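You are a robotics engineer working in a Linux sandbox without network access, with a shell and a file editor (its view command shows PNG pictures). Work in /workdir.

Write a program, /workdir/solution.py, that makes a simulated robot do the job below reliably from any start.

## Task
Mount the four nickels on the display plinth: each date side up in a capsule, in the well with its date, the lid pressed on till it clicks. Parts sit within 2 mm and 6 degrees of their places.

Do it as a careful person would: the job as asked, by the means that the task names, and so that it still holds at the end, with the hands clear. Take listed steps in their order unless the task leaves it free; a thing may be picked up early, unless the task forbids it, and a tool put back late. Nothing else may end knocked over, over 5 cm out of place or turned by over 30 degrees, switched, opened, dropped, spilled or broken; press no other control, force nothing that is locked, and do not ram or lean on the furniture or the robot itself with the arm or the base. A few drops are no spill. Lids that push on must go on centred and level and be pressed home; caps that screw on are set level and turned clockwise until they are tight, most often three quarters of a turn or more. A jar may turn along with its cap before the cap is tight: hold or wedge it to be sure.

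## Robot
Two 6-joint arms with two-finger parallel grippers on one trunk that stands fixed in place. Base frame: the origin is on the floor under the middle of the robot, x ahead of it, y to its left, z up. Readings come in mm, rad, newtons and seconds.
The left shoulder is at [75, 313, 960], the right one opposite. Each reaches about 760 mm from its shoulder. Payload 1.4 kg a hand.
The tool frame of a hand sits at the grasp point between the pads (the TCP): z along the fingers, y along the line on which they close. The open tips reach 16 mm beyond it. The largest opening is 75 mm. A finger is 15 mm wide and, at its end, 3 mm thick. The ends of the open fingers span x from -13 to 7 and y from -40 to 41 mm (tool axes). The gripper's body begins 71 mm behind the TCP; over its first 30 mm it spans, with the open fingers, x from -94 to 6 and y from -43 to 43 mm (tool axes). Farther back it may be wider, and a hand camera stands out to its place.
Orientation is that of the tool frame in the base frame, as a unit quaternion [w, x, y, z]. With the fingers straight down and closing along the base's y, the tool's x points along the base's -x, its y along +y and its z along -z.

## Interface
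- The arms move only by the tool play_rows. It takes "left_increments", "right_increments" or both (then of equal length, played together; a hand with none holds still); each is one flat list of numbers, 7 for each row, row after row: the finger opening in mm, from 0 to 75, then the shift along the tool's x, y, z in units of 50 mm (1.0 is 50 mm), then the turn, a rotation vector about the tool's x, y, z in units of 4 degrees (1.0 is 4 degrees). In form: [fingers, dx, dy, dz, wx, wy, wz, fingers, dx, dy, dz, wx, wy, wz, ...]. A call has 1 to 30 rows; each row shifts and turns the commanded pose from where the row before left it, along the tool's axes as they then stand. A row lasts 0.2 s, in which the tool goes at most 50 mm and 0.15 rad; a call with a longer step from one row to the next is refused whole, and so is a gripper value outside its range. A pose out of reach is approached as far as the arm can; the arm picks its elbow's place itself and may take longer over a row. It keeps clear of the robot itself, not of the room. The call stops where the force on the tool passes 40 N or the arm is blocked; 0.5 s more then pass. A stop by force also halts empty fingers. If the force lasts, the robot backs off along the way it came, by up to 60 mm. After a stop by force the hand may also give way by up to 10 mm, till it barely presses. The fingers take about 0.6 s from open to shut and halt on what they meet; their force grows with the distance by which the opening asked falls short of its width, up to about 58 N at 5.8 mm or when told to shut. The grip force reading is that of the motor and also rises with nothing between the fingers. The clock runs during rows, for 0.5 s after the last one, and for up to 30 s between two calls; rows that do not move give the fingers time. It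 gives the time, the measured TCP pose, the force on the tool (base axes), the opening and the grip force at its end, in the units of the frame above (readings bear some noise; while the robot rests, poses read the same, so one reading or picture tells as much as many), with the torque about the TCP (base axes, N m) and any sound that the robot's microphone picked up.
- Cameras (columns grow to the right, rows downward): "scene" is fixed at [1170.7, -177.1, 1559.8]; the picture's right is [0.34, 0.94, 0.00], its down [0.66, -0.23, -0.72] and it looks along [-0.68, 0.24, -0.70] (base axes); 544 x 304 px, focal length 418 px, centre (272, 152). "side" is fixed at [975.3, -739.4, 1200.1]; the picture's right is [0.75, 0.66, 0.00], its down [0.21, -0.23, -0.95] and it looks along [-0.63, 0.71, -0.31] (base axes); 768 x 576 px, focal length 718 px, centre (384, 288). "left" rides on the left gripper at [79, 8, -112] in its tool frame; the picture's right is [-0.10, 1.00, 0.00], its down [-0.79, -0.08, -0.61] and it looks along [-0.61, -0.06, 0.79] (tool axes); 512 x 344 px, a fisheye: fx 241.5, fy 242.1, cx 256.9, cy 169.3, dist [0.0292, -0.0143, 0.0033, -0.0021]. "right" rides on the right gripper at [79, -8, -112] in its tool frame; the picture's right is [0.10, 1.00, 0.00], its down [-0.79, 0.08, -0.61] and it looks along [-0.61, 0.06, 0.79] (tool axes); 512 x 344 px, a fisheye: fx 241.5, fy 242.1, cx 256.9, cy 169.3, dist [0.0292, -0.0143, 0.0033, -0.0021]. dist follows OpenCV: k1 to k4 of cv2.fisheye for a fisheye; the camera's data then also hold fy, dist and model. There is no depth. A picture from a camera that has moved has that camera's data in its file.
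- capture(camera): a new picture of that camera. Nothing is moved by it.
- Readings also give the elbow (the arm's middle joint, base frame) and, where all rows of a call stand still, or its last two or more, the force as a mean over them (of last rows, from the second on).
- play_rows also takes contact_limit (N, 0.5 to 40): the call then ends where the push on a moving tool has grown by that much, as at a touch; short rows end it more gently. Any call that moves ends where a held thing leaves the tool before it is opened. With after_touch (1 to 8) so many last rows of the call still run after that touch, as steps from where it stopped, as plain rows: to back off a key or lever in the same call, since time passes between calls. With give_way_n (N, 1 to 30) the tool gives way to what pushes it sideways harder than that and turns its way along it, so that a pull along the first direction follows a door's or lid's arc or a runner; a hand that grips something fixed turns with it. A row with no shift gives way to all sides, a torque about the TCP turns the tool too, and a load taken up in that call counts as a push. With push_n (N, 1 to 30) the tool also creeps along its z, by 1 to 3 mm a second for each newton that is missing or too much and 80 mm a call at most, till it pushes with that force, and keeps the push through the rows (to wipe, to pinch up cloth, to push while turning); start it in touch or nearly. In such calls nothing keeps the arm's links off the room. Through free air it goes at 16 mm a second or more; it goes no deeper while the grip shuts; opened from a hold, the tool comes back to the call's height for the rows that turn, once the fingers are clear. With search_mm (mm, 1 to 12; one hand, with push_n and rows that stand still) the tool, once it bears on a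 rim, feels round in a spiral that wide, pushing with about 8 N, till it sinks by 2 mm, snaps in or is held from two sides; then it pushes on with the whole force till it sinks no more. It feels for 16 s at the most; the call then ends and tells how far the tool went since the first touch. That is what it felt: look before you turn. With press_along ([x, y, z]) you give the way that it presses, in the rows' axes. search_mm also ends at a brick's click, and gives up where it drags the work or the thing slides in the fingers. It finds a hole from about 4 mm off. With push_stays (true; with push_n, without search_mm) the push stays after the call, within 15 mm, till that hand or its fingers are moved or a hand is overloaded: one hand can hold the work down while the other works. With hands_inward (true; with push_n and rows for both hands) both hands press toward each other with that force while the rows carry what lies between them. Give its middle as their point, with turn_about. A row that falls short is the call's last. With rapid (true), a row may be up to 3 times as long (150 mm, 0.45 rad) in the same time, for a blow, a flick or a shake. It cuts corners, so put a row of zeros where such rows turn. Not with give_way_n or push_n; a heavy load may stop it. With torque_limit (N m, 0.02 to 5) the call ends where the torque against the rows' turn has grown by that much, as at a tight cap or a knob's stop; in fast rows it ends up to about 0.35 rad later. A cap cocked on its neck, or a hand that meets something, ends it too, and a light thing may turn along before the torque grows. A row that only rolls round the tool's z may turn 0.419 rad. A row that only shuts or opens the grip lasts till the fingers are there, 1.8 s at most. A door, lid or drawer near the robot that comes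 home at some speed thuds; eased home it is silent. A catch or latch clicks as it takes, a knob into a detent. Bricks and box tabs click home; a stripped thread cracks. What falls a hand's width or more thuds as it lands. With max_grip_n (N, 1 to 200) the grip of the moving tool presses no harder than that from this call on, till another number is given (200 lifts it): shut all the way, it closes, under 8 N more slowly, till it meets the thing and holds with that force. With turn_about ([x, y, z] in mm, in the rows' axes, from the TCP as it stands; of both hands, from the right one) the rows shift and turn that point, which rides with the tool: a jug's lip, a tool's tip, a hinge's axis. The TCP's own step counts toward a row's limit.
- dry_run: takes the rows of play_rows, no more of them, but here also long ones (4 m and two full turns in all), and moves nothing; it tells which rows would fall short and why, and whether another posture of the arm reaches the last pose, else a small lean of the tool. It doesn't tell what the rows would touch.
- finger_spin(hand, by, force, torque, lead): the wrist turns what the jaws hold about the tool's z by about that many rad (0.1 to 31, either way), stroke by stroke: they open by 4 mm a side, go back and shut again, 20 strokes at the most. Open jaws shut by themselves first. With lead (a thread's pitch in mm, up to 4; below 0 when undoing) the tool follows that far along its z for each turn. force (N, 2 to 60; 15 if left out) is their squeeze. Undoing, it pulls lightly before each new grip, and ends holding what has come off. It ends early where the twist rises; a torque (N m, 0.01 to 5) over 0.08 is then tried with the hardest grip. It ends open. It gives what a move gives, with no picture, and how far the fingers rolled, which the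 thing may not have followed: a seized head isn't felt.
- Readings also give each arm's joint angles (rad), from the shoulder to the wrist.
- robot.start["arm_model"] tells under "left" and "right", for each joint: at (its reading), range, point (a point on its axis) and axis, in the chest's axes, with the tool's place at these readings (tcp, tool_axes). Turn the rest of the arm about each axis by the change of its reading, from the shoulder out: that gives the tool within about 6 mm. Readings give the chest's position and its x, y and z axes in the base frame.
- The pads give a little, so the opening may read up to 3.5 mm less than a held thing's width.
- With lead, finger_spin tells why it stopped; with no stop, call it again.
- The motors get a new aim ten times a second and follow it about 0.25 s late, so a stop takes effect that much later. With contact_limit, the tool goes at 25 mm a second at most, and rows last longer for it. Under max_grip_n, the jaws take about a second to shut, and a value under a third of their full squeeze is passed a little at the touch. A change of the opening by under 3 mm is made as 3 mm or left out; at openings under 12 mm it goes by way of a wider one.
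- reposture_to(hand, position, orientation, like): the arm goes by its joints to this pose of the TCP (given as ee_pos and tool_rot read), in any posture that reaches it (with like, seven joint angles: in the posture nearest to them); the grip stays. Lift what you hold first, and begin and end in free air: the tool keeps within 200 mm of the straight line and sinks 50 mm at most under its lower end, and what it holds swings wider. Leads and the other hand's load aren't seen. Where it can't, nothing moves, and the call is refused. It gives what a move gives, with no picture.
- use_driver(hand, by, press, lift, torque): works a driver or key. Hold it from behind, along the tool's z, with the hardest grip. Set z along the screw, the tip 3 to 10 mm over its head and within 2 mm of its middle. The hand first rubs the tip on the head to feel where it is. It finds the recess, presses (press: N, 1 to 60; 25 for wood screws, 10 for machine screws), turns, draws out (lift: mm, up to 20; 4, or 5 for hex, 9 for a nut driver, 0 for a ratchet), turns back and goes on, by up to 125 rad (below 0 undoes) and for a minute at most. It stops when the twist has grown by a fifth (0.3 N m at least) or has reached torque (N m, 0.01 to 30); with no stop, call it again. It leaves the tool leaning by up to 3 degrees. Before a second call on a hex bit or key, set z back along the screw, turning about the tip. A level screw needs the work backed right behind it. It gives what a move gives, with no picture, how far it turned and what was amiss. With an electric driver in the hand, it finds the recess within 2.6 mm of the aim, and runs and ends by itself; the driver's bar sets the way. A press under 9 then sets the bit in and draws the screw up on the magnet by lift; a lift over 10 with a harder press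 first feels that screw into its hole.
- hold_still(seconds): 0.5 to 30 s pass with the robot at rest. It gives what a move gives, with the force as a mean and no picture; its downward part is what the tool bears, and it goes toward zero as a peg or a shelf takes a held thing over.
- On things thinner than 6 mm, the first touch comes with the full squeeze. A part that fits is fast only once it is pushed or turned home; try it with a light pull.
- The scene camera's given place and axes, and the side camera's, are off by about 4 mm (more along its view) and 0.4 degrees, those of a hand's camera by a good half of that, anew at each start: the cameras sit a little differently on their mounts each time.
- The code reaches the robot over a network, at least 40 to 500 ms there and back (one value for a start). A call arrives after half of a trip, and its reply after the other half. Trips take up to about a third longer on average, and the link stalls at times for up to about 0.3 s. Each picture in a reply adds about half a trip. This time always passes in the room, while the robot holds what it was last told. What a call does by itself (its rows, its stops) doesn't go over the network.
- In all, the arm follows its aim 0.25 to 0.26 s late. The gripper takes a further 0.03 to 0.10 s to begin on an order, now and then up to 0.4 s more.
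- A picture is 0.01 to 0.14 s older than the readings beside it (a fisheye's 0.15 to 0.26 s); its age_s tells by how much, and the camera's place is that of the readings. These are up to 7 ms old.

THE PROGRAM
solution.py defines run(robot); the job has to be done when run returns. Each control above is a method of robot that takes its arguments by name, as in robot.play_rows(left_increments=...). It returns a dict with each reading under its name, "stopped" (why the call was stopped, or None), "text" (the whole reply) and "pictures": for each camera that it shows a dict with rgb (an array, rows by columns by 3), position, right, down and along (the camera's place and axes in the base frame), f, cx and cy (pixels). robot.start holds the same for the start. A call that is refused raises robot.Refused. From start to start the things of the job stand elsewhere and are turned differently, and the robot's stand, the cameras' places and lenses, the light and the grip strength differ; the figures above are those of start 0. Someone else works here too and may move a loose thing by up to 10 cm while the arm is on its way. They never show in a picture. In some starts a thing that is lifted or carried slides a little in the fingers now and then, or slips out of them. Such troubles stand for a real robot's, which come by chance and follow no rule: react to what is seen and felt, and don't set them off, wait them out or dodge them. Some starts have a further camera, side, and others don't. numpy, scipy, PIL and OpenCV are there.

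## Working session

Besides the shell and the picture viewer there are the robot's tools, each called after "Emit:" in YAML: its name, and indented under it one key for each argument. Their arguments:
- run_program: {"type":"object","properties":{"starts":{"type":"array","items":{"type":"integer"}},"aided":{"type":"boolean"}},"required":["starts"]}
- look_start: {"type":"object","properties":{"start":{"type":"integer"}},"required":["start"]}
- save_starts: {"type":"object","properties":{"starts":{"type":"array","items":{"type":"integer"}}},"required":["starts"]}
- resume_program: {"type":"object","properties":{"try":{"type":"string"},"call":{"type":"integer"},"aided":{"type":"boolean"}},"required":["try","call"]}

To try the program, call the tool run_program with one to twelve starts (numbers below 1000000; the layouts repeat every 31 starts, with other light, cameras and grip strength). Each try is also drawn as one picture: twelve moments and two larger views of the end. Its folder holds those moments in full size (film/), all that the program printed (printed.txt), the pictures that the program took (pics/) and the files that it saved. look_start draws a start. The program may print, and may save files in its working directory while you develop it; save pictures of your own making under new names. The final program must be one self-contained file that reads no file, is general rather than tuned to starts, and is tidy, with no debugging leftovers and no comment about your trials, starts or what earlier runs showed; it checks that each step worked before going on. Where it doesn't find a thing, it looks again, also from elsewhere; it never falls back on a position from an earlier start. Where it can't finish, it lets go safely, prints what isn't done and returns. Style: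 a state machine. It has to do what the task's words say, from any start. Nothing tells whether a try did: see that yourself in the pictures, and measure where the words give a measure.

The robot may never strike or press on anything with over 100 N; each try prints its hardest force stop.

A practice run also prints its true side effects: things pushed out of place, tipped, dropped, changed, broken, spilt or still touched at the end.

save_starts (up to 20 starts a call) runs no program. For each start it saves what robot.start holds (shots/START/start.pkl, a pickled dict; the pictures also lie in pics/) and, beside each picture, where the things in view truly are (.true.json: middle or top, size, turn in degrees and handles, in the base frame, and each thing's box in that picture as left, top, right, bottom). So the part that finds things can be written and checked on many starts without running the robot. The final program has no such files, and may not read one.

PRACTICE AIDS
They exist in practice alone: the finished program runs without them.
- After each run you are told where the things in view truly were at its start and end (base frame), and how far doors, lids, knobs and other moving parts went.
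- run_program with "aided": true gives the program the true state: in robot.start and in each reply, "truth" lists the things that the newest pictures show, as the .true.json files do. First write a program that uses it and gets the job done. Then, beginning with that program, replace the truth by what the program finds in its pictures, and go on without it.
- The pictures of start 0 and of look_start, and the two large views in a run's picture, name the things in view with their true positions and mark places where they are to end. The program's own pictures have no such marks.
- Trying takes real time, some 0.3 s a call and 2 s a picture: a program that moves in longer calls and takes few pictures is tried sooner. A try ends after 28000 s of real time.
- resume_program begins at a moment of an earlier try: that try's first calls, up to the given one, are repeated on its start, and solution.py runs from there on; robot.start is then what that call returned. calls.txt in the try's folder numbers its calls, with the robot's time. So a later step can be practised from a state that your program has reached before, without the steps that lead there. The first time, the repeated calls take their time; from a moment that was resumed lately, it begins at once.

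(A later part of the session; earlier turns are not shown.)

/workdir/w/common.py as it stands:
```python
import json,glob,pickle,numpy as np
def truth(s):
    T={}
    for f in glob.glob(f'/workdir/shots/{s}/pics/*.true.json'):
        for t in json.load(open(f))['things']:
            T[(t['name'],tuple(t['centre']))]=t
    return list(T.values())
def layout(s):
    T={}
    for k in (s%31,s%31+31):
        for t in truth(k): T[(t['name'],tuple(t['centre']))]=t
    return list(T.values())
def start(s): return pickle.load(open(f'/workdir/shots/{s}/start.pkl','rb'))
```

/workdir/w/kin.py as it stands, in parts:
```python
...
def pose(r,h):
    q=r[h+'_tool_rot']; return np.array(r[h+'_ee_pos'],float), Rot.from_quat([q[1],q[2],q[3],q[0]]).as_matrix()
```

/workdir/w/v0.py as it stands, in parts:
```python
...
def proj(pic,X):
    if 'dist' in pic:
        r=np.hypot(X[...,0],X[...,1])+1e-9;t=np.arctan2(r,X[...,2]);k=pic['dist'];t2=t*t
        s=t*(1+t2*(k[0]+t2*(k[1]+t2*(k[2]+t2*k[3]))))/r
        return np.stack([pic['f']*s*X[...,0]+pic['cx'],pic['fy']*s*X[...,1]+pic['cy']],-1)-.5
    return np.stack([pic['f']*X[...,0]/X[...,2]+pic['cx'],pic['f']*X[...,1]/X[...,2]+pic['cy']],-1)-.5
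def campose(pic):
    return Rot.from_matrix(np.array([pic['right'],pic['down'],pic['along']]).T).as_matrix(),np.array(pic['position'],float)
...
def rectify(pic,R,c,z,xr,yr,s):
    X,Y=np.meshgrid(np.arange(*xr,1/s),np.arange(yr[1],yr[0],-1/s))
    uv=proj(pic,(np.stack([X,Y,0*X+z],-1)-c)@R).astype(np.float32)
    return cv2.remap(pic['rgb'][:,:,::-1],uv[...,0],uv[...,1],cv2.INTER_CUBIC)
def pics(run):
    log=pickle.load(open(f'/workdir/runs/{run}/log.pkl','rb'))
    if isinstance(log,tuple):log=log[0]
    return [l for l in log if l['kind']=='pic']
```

```bash
cd /workdir; cat w/v1.py; cat solution.py
```

```text
from v0 import *
RED=(1,0,0);BLUE=(0,0,1);YEL=(.7,.7,-1.4);GREY=(.33,.34,.33);DARK=(-.33,-.34,-.33);CLEAR=(-.4,0,1.2)
G0=dict(
 plinth=dict(lw=45,lh=18,ly=-24,wy=12,wr=16.5,wd=2.5,tw=208,th=78),
 find=dict(lw=46,lh=18,ly=-19,z=766,py=12,cr=10.6,cz=781),
 caps=dict(z=766,px=28,py=30,ri=11.5,ro=14.5,cz=783,d=2.4,R=15.5),
 lids=dict(z=766,px=28,py=30,R=17.5,cz=783,h=4))
def model(kind,g):
    E=[]
    def add(PN,w,k,side=0): E.append((PN[0],PN[1],np.tile(w,(len(PN[0]),1)),np.full(len(PN[0]),k),np.full(len(PN[0]),side)))
    occ=[]
    if kind=='plinth':
        for x in(-75,-25,25,75):
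            add(rect(x,g['ly'],g['lw'],g['lh'],778,(20,7),2.5),RED,0)
            add(circ(x,g['wy'],g['wr'],778),RED,1,1);add(circ(x,g['wy'],g['wr'],778-g['wd']),RED,2,-1)
    if kind=='find':
        for x in(-75,-25,25,75):
            add(rect(x,g['ly'],g['lw'],g['lh'],g['z'],(20,7),2),BLUE,0)
            add(circ(x,g['py'],g['cr'],g['cz']),CLEAR,2,-1)
            occ.append((x,g['py'],11.5,778,781))
        P,N=rect(0,0,200,62,g['z'],(80,24));m=P[:,1]>-7;add((P[m],N[m]),YEL,1)
    if kind in('caps','lids'):
        add(rect(0,0,100,110,g['z'],(40,44)),YEL,0)
        for x in(-1,1):
            for y in(-1,1):
                a,b=x*g['px'],y*g['py']
                if kind=='caps':
                    add(circ(a,b,g['ri'],g['cz']),GREY,1,1);add(circ(a,b,g['ri'],g['cz']-g['d']),GREY,1,-1)
                    add(circ(a,b,g['ro'],g['cz']),DARK,2,1)
                    add(circ(a,b,g['R'],777),BLUE,3,1)
                    occ.append((a,b,16.5,777,783))
                else:
                    add(circ(a,b,g['R'],g['cz']),BLUE,1,-1);add(circ(a,b,g['R'],g['cz']-g['h']),BLUE,1,1)
                    occ.append((a,b,18.5,779,783))
    return [np.concatenate(x) for x in zip(*E)],occ
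def fingermask(pic,h,op):
    # camera in tool frame
    s=1 if h=='left' else -1
    Rt=Rot.from_matrix(np.array([[-.1*s,1,0],[-.79,-.08*s,-.61],[-.61,-.06*s,.79]]).T).as_matrix();ct=np.array([79,8*s,-112.])
    m=np.zeros(pic['rgb'].shape[:2],np.uint8)
    for sg in(-1,1):
        V=np.array([[x,sg*(op/2+y),z] for z,xs,ys in((17,(-4,4),(0,3)),(-5,(-13,7),(0,10)),(-62,(-45,7),(0,32))) for x in xs for y in ys],float)
        V=np.concatenate([V*t+np.roll(V,k,0)*(1-t) for t in(.25,.5,1) for k in(4,8)])
        cv2.fillConvexPoly(m,cv2.convexHull(proj(pic,(V-ct)@Rt).astype(np.int32)),1)
    m[235:]=1
    m|=(cv2.blur(pic['rgb'].max(2),(3,3))<6).astype(np.uint8)
    return cv2.dilate(m,np.ones((9,9),np.uint8))
def measure(pic,img,mask,R,c,E,occ,L):
    P,N,W,K,S=E
    uv=proj(pic,(P-c)@R);T=np.cross([0,0,1],N)
    t=proj(pic,(P+.1*T-c)@R)-uv;t/=np.linalg.norm(t,axis=1)[:,None]
    n=np.c_[-t[:,1],t[:,0]];n*=np.sign(((proj(pic,(P+.1*N-c)@R)-uv)*n).sum(1))[:,None]
    H,Wd=mask.shape
    ok=(uv[:,0]>3)&(uv[:,0]<Wd-4)&(uv[:,1]>3)&(uv[:,1]<H-4)
    ok[ok]&=mask[uv[ok,1].astype(int),uv[ok,0].astype(int)]==0
    v=c-P;ok&=(v*N).sum(1)*S>=0
    for x,y,r,z0,z1 in occ:
        for z in(z0,z1):
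            q=P+v*((z-P[:,2])/v[:,2])[:,None];ok&=~((P[:,2]<770)&(np.hypot(q[:,0]-x,q[:,1]-y)<r+1))
    s=np.arange(-L-1,L+1.01,.5);q=(uv[:,None]+s[None,:,None]*n[:,None]).astype(np.float32)
    F=(cv2.remap(img,q[...,0],q[...,1],cv2.INTER_LINEAR,borderMode=cv2.BORDER_REPLICATE)*W[:,None]).sum(2)
    g=F[:,:-2]-F[:,2:];s=s[1:-1]
    pk=(g[:,1:-1]>=g[:,:-2])&(g[:,1:-1]>g[:,2:]);sc=np.where(pk,g[:,1:-1],0)*np.exp(-.5*(s[1:-1]/L)**2)
    i=sc.argmax(1)+1;r=np.arange(len(i));a,b,d=g[r,i-1],g[r,i],g[r,i+1]
    off=s[i]+.25*(a-d)/np.minimum(a-2*b+d,-1e-6)
    vis=ok.copy();ok&=sc.max(1)>3
    return ok,uv+off[:,None]*n,n,b,vis
def moved(R,c,x):
    D=Rot.from_rotvec(x[3:6]/150).as_matrix();o=np.array([0,0,775.]);return D@R,D@(c-o)+o+x[:3]
def fit(pic,mask,R,c,kind,g,Ls=(14,10,7,5,3,2,2)):
    E,occ=model(kind,g);img=cv2.GaussianBlur(pic['rgb'].astype(np.float32),(0,0),.7);dil=np.zeros(4)
    for L in Ls:
        ok,m,n,b,vis=measure(pic,img,mask,R,c,E,occ,L)
        if ok.sum()<30:return None
        P,K,m,n=E[0][ok],E[3][ok],m[ok],n[ok];w0=np.minimum(b[ok]/15,1)
        for it in range(5):
            def res(x):
                a,d=moved(R,c,x);return((proj(pic,(P-d)@a)-m)*n).sum(1)
            r0=res(np.zeros(6));Jc=np.c_[np.array([(res(e*.01)-r0)/.01 for e in np.eye(6)]).T,np.eye(4)[K]];r=r0+dil[K]
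            w=w0/(1+(r/max(.35,L*.2))**2)
            pr=np.r_[np.full(6,.02*L),np.full(4,3.*L**2)]
            x=-np.linalg.solve(Jc.T@(Jc*w[:,None])+np.diag(pr),Jc.T@(w*r)+np.r_[np.zeros(6),pr[6:]*dil])
            R,c=moved(R,c,x);dil+=x[6:]
    return dict(R=R,c=c,dil=dil,ok=ok,m=m,n=n,r=r,w=w,score=(np.abs(r)<.7).sum(),vis=vis.sum())
def show(pic,f,s=2):
    im=cv2.resize(pic['rgb'][:,:,::-1],None,fx=s,fy=s,interpolation=cv2.INTER_CUBIC)
    for m,r in zip(f['m'],f['r']): cv2.circle(im,tuple(((m+.5)*s-.5).round().astype(int)),1,(0,255,0) if abs(r)<.7 else(255,0,255),-1)
    return im
import sys; sys.path.insert(0,'/workdir/w')
from exp import *
def run(robot):
    log=[];a=A(robot,'left',log)
    D=np.array([4.5,13,7,10,9,9])*1e-3
    a.rep([400,190,880],tool(-18,15));a.go([410,190,840],op=40)
    q0=a.qc.copy()
    def dither():
        a.path([a.K.fk(q0+D*k*(-1)**i) for i,k in enumerate(np.linspace(2,.3,8)) for _ in range(2)]+[a.K.fk(q0)]*2);a.cap()
    for j in range(6):
        dither()
        for k in [3,4,5,6,7,8,9,10,11,12,6,2,1,0,-1,-2,-3,-4,-5,-6,-7]:
            a.goq(q0+np.eye(6)[j]*D*k*.2,still=1);a.cap();log[-1]['j']=j
    pickle.dump(log,open('log.pkl','wb'))
```

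View /workdir/start0/pics/000_scene.png

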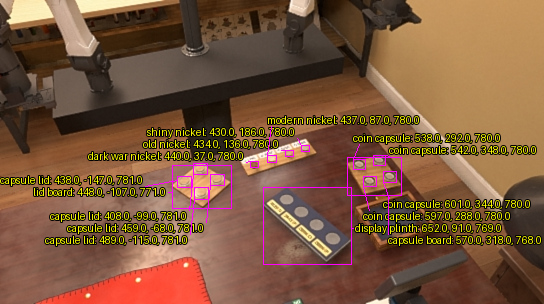

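```bash
cd /workdir/w; cat > m1.py <<'E'
from v0 import *
L=pics('008_start1')
ims=[l['r']['pictures'][l['c']]['rgb'][:,:,::-1] for l in L]
print(len(ims))
sel=[1,3,6,9,12,17,24,27,35]
rows=[np.hstack([ims[i] for i in sel[k:k+3]]) for k in(0,3,6)]
cv2.imwrite('m.png',np.vstack(rows))
E
python m1.py; cat ../shots/1/pics/000_scene.true.json | head -c 3000
```

```text
40
{"time_s": 0.0, "things": [{"name": "display plinth", "centre": [489.0, -5.0, 769.0], "size": [210.0, 80.0, 18.0], "yaw": -90.0, "tilt": 0, "foot_top_z": [760.0, 778.0], "box": [229, 228, 335, 274]}, {"name": "coin capsule", "centre": [351.0, 230.0, 780.0], "size": [31.0, 31.0, 6.0], "yaw": -107.0, "tilt": 0, "foot_top_z": [777.0, 783.0], "box": [370, 178, 384, 190]}, {"name": "old nickel", "centre": [334.0, 20.0, 780.0], "size": [21.0, 21.0, 2.0], "yaw": -104.0, "tilt": 0, "foot_top_z": [779.0, 781.0], "box": [280, 180, 290, 188]}, {"name": "coin capsule", "centre": [334.0, 176.0, 780.0], "size": [31.0, 31.0, 6.0], "yaw": -107.0, "tilt": 0, "foot_top_z": [777.0, 783.0], "box": [345, 174, 359, 186]}, {"name": "dark war nickel", "centre": [362.0, -76.0, 780.0], "size": [21.0, 21.0, 2.0], "yaw": -79.0, "tilt": 0, "foot_top_z": [779.0, 781.0], "box": [239, 193, 248, 202]}, {"name": "coin capsule", "centre": [408.0, 212.0, 780.0], "size": [31.0, 31.0, 6.0], "yaw": -107.0, "tilt": 0, "foot_top_z": [777.0, 783.0], "box": [368, 199, 383, 213]}, {"name": "shiny nickel", "centre": [321.0, 68.0, 780.0], "size": [21.0, 21.0, 2.0], "yaw": -54.0, "tilt": 0, "foot_top_z": [779.0, 781.0], "box": [301, 174, 310, 182]}, {"name": "coin capsule", "centre": [391.0, 158.0, 780.0], "size": [31.0, 31.0, 6.0], "yaw": -107.0, "tilt": 0, "foot_top_z": [777.0, 783.0], "box": [343, 194, 357, 208]}, {"name": "modern nickel", "centre":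 [348.0, -28.0, 780.0], "size": [21.0, 21.0, 2.0], "yaw": -29.0, "tilt": 0, "foot_top_z": [779.0, 781.0], "box": [260, 187, 269, 195]}, {"name": "capsule lid", "centre": [359.0, -171.0, 781.0], "size": [35.0, 35.0, 4.0], "yaw": -101.0, "tilt": 0, "foot_top_z": [779.0, 783.0], "box": [193, 192, 209, 206]}, {"name": "capsule lid", "centre": [348.0, -226.0, 781.0], "size": [35.0, 35.0, 4.0], "yaw": -101.0, "tilt": 0, "foot_top_z": [779.0, 783.0], "box": [168, 190, 184, 204]}, {"name": "capsule lid", "centre": [418.0, -182.0, 781.0], "size": [35.0, 35.0, 4.0], "yaw": -101.0, "tilt": 0, "foot_top_z": [779.0, 783.0], "box": [186, 215, 203, 230]}, {"name": "capsule lid", "centre": [407.0, -237.0, 781.0], "size": [35.0, 35.0, 4.0], "yaw": -101.0, "tilt": 0, "foot_top_z": [779.0, 783.0], "box": [160, 213, 177, 228]}, {"name": "lid board", "centre": [383.0, -204.0, 771.0], "size": [100.0, 110.0, 22.0], "yaw": -101.0, "tilt": 0, "foot_top_z": [760.0, 782.0], "box": [157, 190, 214, 239]}, {"name": "find board", "centre": [330.0, -7.0, 769.0], "size": [200.0, 62.0, 19.0], "yaw": -74.0, "tilt": 0, "foot_top_z": [760.0, 779.0], "box": [228, 165, 318, 212]}, {"name": "capsule board", "centre": [371.0, 194.0, 768.0], "size": [100.0, 110.0, 17.0], "yaw": -107.0, "tilt": 0, "foot_top_z": [760.0, 777.0], "box": [338, 173, 386, 222]}]}
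```

View /workdir/w/m.png

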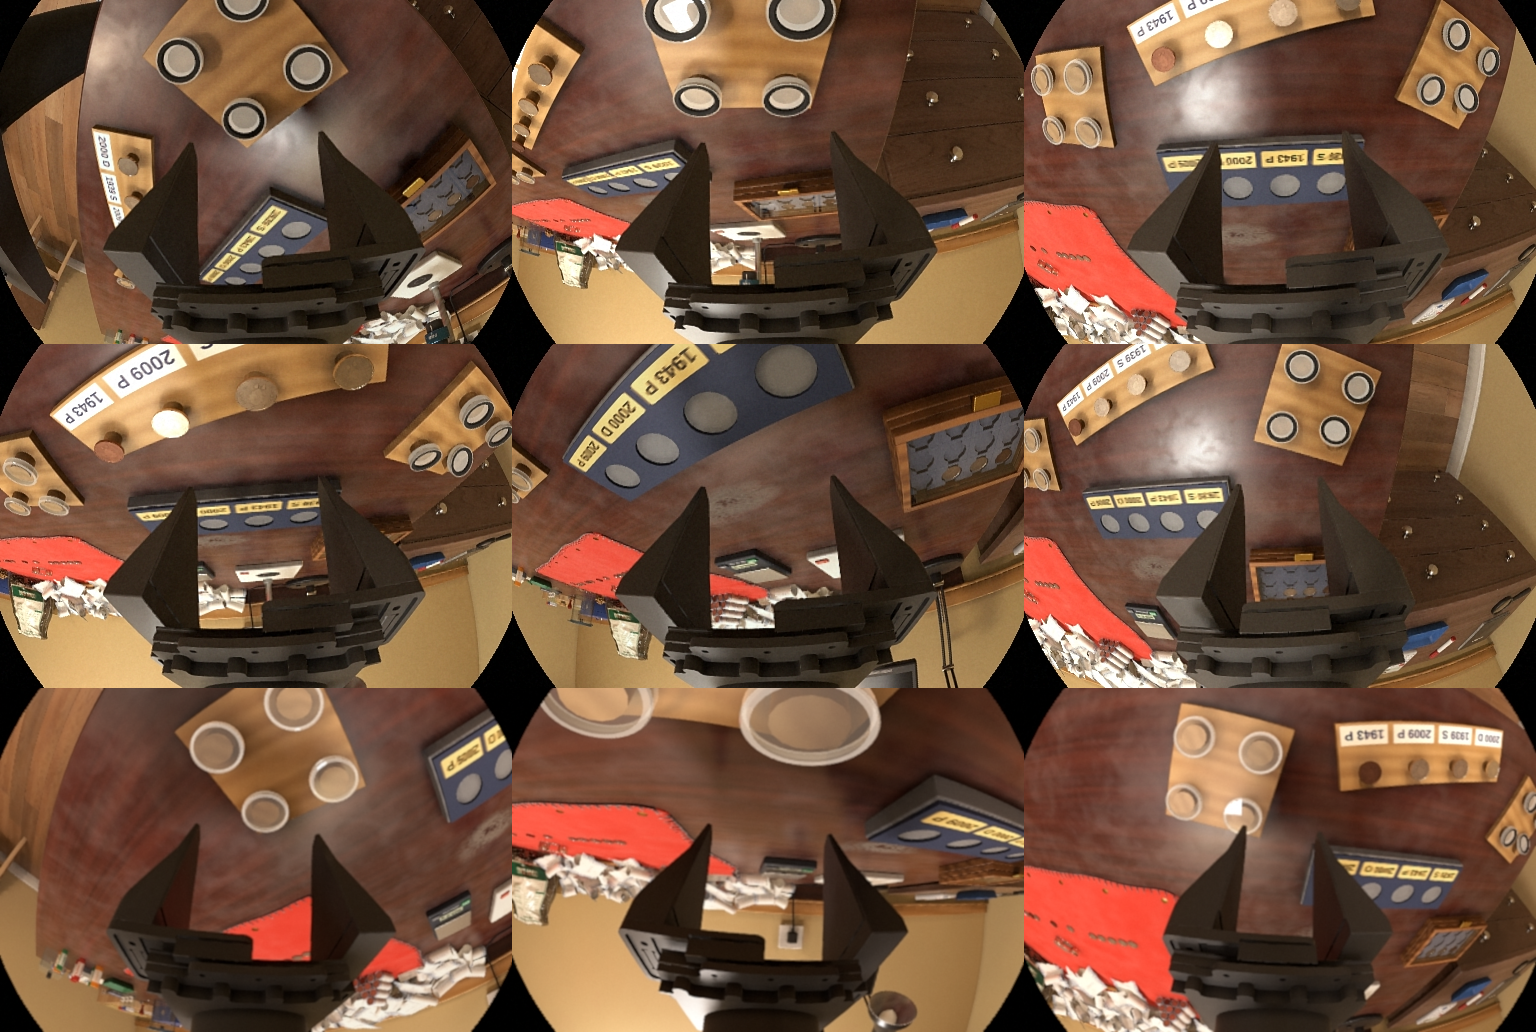

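```bash
cd /workdir/w; cat > lay.py <<'E'
from common import *
import cv2
S=.42
def px(p): return (int((450-p[1])*S),int((880-p[0])*S))
tiles=[]
for s in range(31):
    im=np.full((int(680*S),int(900*S),3),255,np.uint8)
    for b,col in(((60,300),(255,0,0)),((60,-300),(0,0,255))):
        for r in(540,620): cv2.circle(im,px(b),int(r*S),col,1)
    for t in layout(s):
        if 'size' not in t: continue
        c=np.array(t['centre'][:2]);a=np.radians(t['yaw']);R=np.array([[np.cos(a),-np.sin(a)],[np.sin(a),np.cos(a)]])
        w,h=t['size'][:2]
        if w<40 and h<40: continue
        P=[px(c+R@[x*w/2,y*h/2]) for x,y in((1,1),(1,-1),(-1,-1),(-1,1))]
        main=t['name'] in('display plinth','find board','capsule board','lid board')
        cv2.polylines(im,[np.array(P)],True,(0,0,0) if main else (0,160,0),1)
        if not main: cv2.putText(im,t['name'][:9],px(c),0,.3,(0,120,0))
        if t['name']=='display plinth':
            for x in(-75,-25,25,75): cv2.circle(im,px(c+R@[x,12]),int(16*S),(0,0,0),-1)
    cv2.putText(im,str(s),(5,20),0,.6,(0,0,0));tiles.append(im)
tiles.append(tiles[0]*0)
for k in(0,1): cv2.imwrite(f'l{k}.png',np.vstack([np.hstack(tiles[16*k+4*i:16*k+4*i+4]) for i in range(4)]))
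E
python lay.py
```

```text
(no output)
```

View /workdir/w/l0.png

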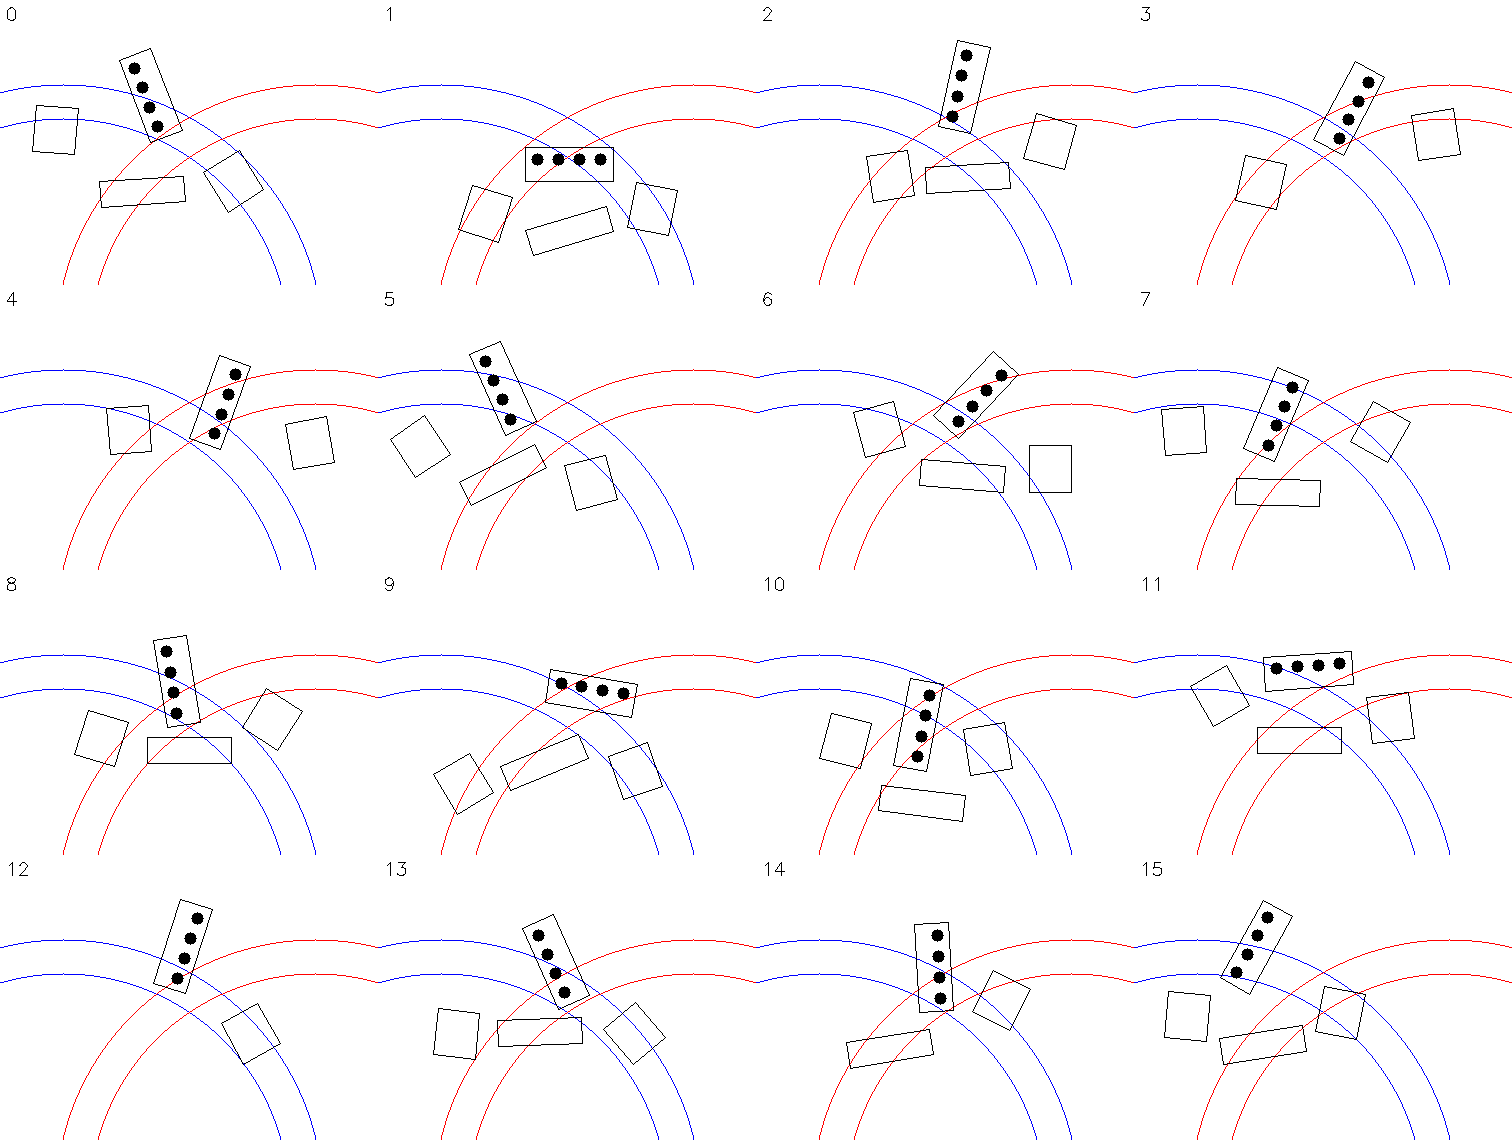

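View /workdir/w/l1.png

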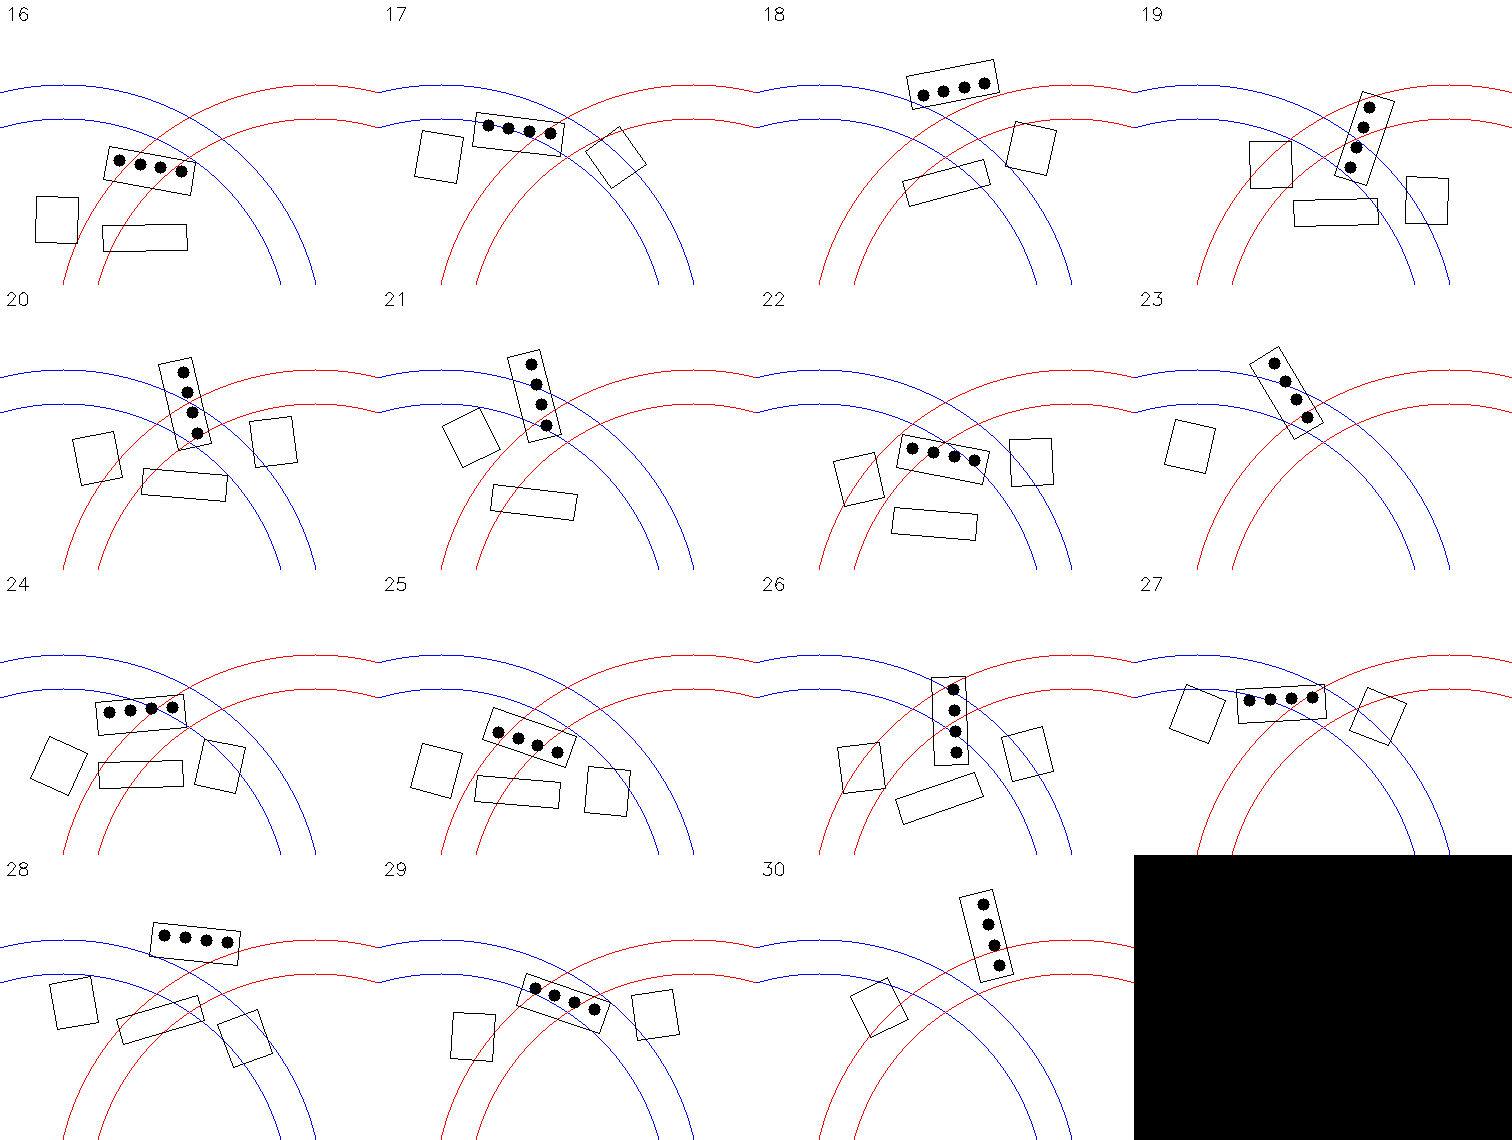

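```bash
cd /workdir/w; python -c "
from common import *
import numpy as np
np.set_printoptions(precision=3,suppress=True,linewidth=200)
for s in (1,7):
  st=start(s)
  m=st['arm_model']['left']
  for k,v in m.items(): print(k,np.array(v))
  print(st['chest position'],st.keys())
" | head -60; ls ../runs/00[5-7]*; head -c 1500 ../runs/006_start1/printed.txt
```

```text
at [0.705 0.174 0.    1.471 1.489 1.56  0.701]
range [[-2.583  3.019]
 [-1.536  2.059]
 [ 0.     0.   ]
 [ 0.035  3.054]
 [-1.536  1.536]
 [ 0.035  3.107]
 [-2.059  2.059]]
point [[ 60.  300.  -40.9]
 [ 75.2 287.    0. ]
 [ 75.2 287.    0. ]
 [110.1 257.4 260. ]
 [299.5  96.1 301.6]
 [330.   70.2 227.9]
 [299.9  95.3 192.3]]
axis [[ 0.     0.    -1.   ]
 [ 0.648  0.761  0.   ]
 [ 0.     0.     0.   ]
 [ 0.648  0.761  0.   ]
 [ 0.648  0.761  0.   ]
 [ 0.761 -0.648  0.007]
 [ 0.002  0.013  1.   ]]
slides [False False False False False False False]
tcp [255.7  93.8  61.4]
tool_axes [[-1.     0.004  0.002]
 [ 0.004  1.    -0.013]
 [-0.002 -0.013 -1.   ]]
[0.1, -0.1, 960.1] dict_keys(['stopped', 'text', 'time_s', 'left_ee_pos', 'left_tool_rot', 'left_contact_force', 'left_wrist_torque', 'left_opening', 'left_finger_force', 'left_joint angles', 'left_elbow', 'right_ee_pos', 'right_tool_rot', 'right_contact_force', 'right_wrist_torque', 'right_opening', 'right_finger_force', 'right_joint angles', 'right_elbow', 'chest position', 'chest axes', 'pictures', 'arm_model'])
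at [0.475 0.156 0.    1.641 1.358 1.569 0.473]
range [[-2.583  3.019]
 [-1.536  2.059]
 [ 0.     0.   ]
 [ 0.035  3.054]
 [-1.536  1.536]
 [ 0.035  3.107]
 [-2.059  2.059]]
point [[ 60.  300.  -40.9]
 [ 77.8 290.8   0. ]
 [ 77.8 290.8   0. ]
 [114.3 272.1 260.8]
 [338.6 156.8 264.3]
 [372.9 139.2 189.8]
 [337.3 157.4 155. ]]
axis [[ 0.     0.    -1.   ]
 [ 0.457  0.889  0.   ]
 [ 0.     0.     0.   ]
 [ 0.457  0.889  0.   ]
 [ 0.457  0.889  0.   ]
 [ 0.889 -0.457 -0.013]
 [ 0.013 -0.004  1.   ]]
slides [False False False False False False False]
tcp [291.6 158.1  24.6]
tool_axes [[-1.     0.002  0.013]
 [ 0.002  1.     0.004]
 [-0.013  0.004 -1.   ]]
[-0.0, -0.1, 960.0] dict_keys(['stopped', 'text', 'time_s', 'left_ee_pos', 'left_tool_rot', 'left_contact_force', 'left_wrist_torque', 'left_opening', 'left_finger_force', 'left_joint angles', 'left_elbow', 'right_ee_pos', 'right_tool_rot', 'right_contact_force', 'right_wrist_torque', 'right_opening', 'right_finger_force', 'right_joint angles', 'right_elbow', 'chest position', 'chest axes', 'pictures', 'arm_model'])
../runs/005_start1:
calls.txt
film
film.png
log.pkl
pics
printed.txt
solution.py

../runs/006_start1:
calls.txt
film
film.png
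log.pkl
pics
printed.txt
solution.py

../runs/007_start1:
calls.txt
film
film.png
log.pkl
pics
printed.txt
solution.py
dict_keys(['stopped', 'text', 'time_s', 'left_ee_pos', 'left_tool_rot', 'left_contact_force', 'left_wrist_torque', 'left_opening', 'left_finger_force', 'left_joint angles', 'left_elbow', 'right_ee_pos', 'right_tool_rot', 'right_contact_force', 'right_wrist_torque', 'right_opening', 'right_finger_force', 'right_joint angles', 'right_elbow', "left joints allow a turn about the tool's z of", 'chest position', 'chest axes', 'truth', 'pictures', 'arm_model'])
 t 69.8 cmd [473.   0. 788.] err [-33.6   0.9  -1.9] dq [ 21.91 -23.38  20.   103.89 -46.72  16.3 ] F [-9.9, 3.6, 3.3] op 0.0 40.6 
 t 70.7 cmd [478.   0. 788.] err [-38.1   1.5  -2.1] dq [ 24.37 -26.96  24.87 116.09 -51.4   18.58] F [-10.8, 3.3, 5.4] op 0.0 40.1 
[([489.0, -5.0, 769.0], -90.0)]
 t 71.9 cmd [483.   0. 788.] err [-42.4   1.7  -1.4] dq [ 26.37 -29.45  23.29 135.74 -58.71  19.09] F [-11.5, 3.3, 5.9] op 0.0 40.1 
 t 72.8 cmd [488.   0. 788.] err [-45.1   1.5  -1.6] dq [ 28.11 -30.77  24.79 144.04 -61.56  18.81] F [-12.1, 4.2, 5.0] op 0.0 40.3 
[([492.0, -5.0, 769.0], -90.0)]
 t 74.0 cmd [493.   0. 788.] err [-46.8   1.5  -1.6] dq [ 28.42 -31.96  26.76 148.31 -65.2   18.63] F [-11.9, 4.0, 5.8] op 0.0 40.6 
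 t 74.9 cmd [498.   0. 788.] err [-48.7   1.5  -1.6] dq [ 28.79 -33.23  28.73 153.26 -68.94  18.79] F [-12.2, 3.4, 6.5] op 0.0 40.5 
[([498.0, -6.0, 769.0], -90.0)]
 t 76.1 cmd [503.   0. 788.] err [-49.2   1.3  -1.4] dq [ 28.88 -33.32  27.82 157.34 -69.94  18.36] F [-12.4, 3.9, 5.2] op 0.0 40.8 
 t 77.0 cmd [50
```

```bash
cd /workdir/w; cat > m2.py <<'E'
from v0 import *
from common import *
T=[]
for s in range(0,40,2):
    p=start(s)['pictures']['scene'];R,c=campose(p)
    im=rectify(p,R,c,772,(200,900),(-450,450),.42);im=np.ascontiguousarray(np.rot90(im))
    cv2.putText(im,str(s)+('+' if 'side' in start(s)['pictures'] else ''),(5,20),0,.6,(0,255,0));T.append(im)
cv2.imwrite('m.png',np.vstack([np.hstack(T[4*i:4*i+4]) for i in range(5)]))
E
python m2.py
```

```text
(no output)
```

View /workdir/w/m.png

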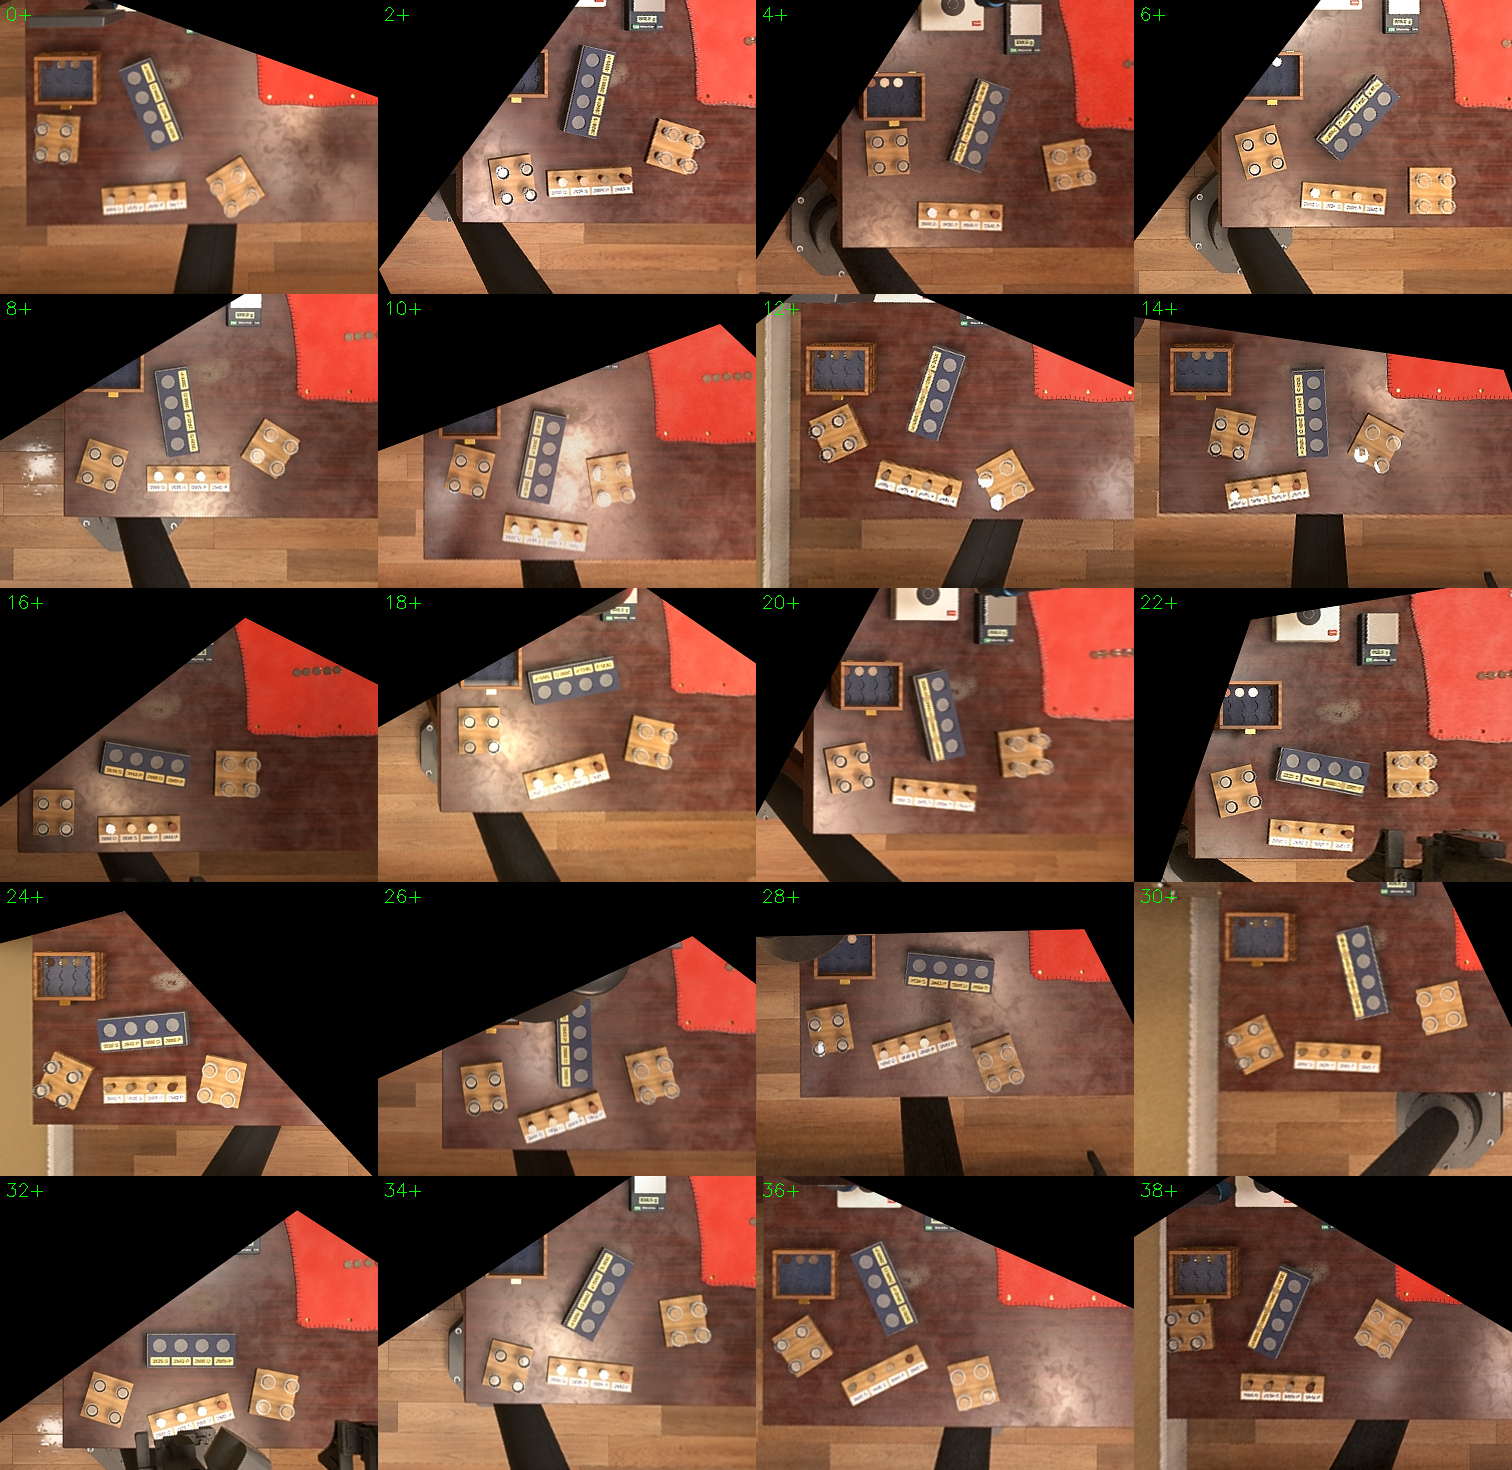

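```bash
cd /workdir/w; cat > m3.py <<'E'
from v0 import *
from kin import pose
L=pics('008_start1')
T=[]
for i in (15,17,19,21,33,35,37,39):
    l=L[i];p=l['r']['pictures'][l['c']];R,c=campose(p);tp,tR=pose(l['last'],l['h'])
    Rc=tR.T@R;cc=tR.T@(c-tp);op=l['last'][l['h']+'_opening']
    if i in(15,33):print(Rc.round(3),cc.round(2))
    im=cv2.resize(np.clip(255*(p['rgb'][120:230,175:345,::-1]/255.)**.6,0,255).astype(np.uint8),None,fx=4,fy=4,interpolation=cv2.INTER_CUBIC)
    for sg in(-1,1):
        for X in([0,0,16],[0,0,0],[7,0,0],[0,0,-30],[7,0,-30]):
            uv=proj(p,(np.array(X)+[0,sg*op/2,0]-cc)@Rc)
            cv2.circle(im,tuple(((uv-[175,120]+.5)*4).astype(int)),2,(0,255,0) if X[0]==0 else (0,255,255),-1)
    T.append(im)
cv2.imwrite('m.png',np.vstack([np.hstack([T[i],T[i+4]]) for i in (0,2,3)]))
E
python m3.py
```

```text
[[-0.098 -0.787 -0.609]
 [ 0.995 -0.077 -0.061]
 [ 0.001 -0.612  0.791]] [  79.02    7.94 -112.3 ]
[[ 0.097 -0.786 -0.61 ]
 [ 0.995  0.078  0.059]
 [ 0.001 -0.613  0.79 ]] [  79.5    -7.64 -112.66]
```

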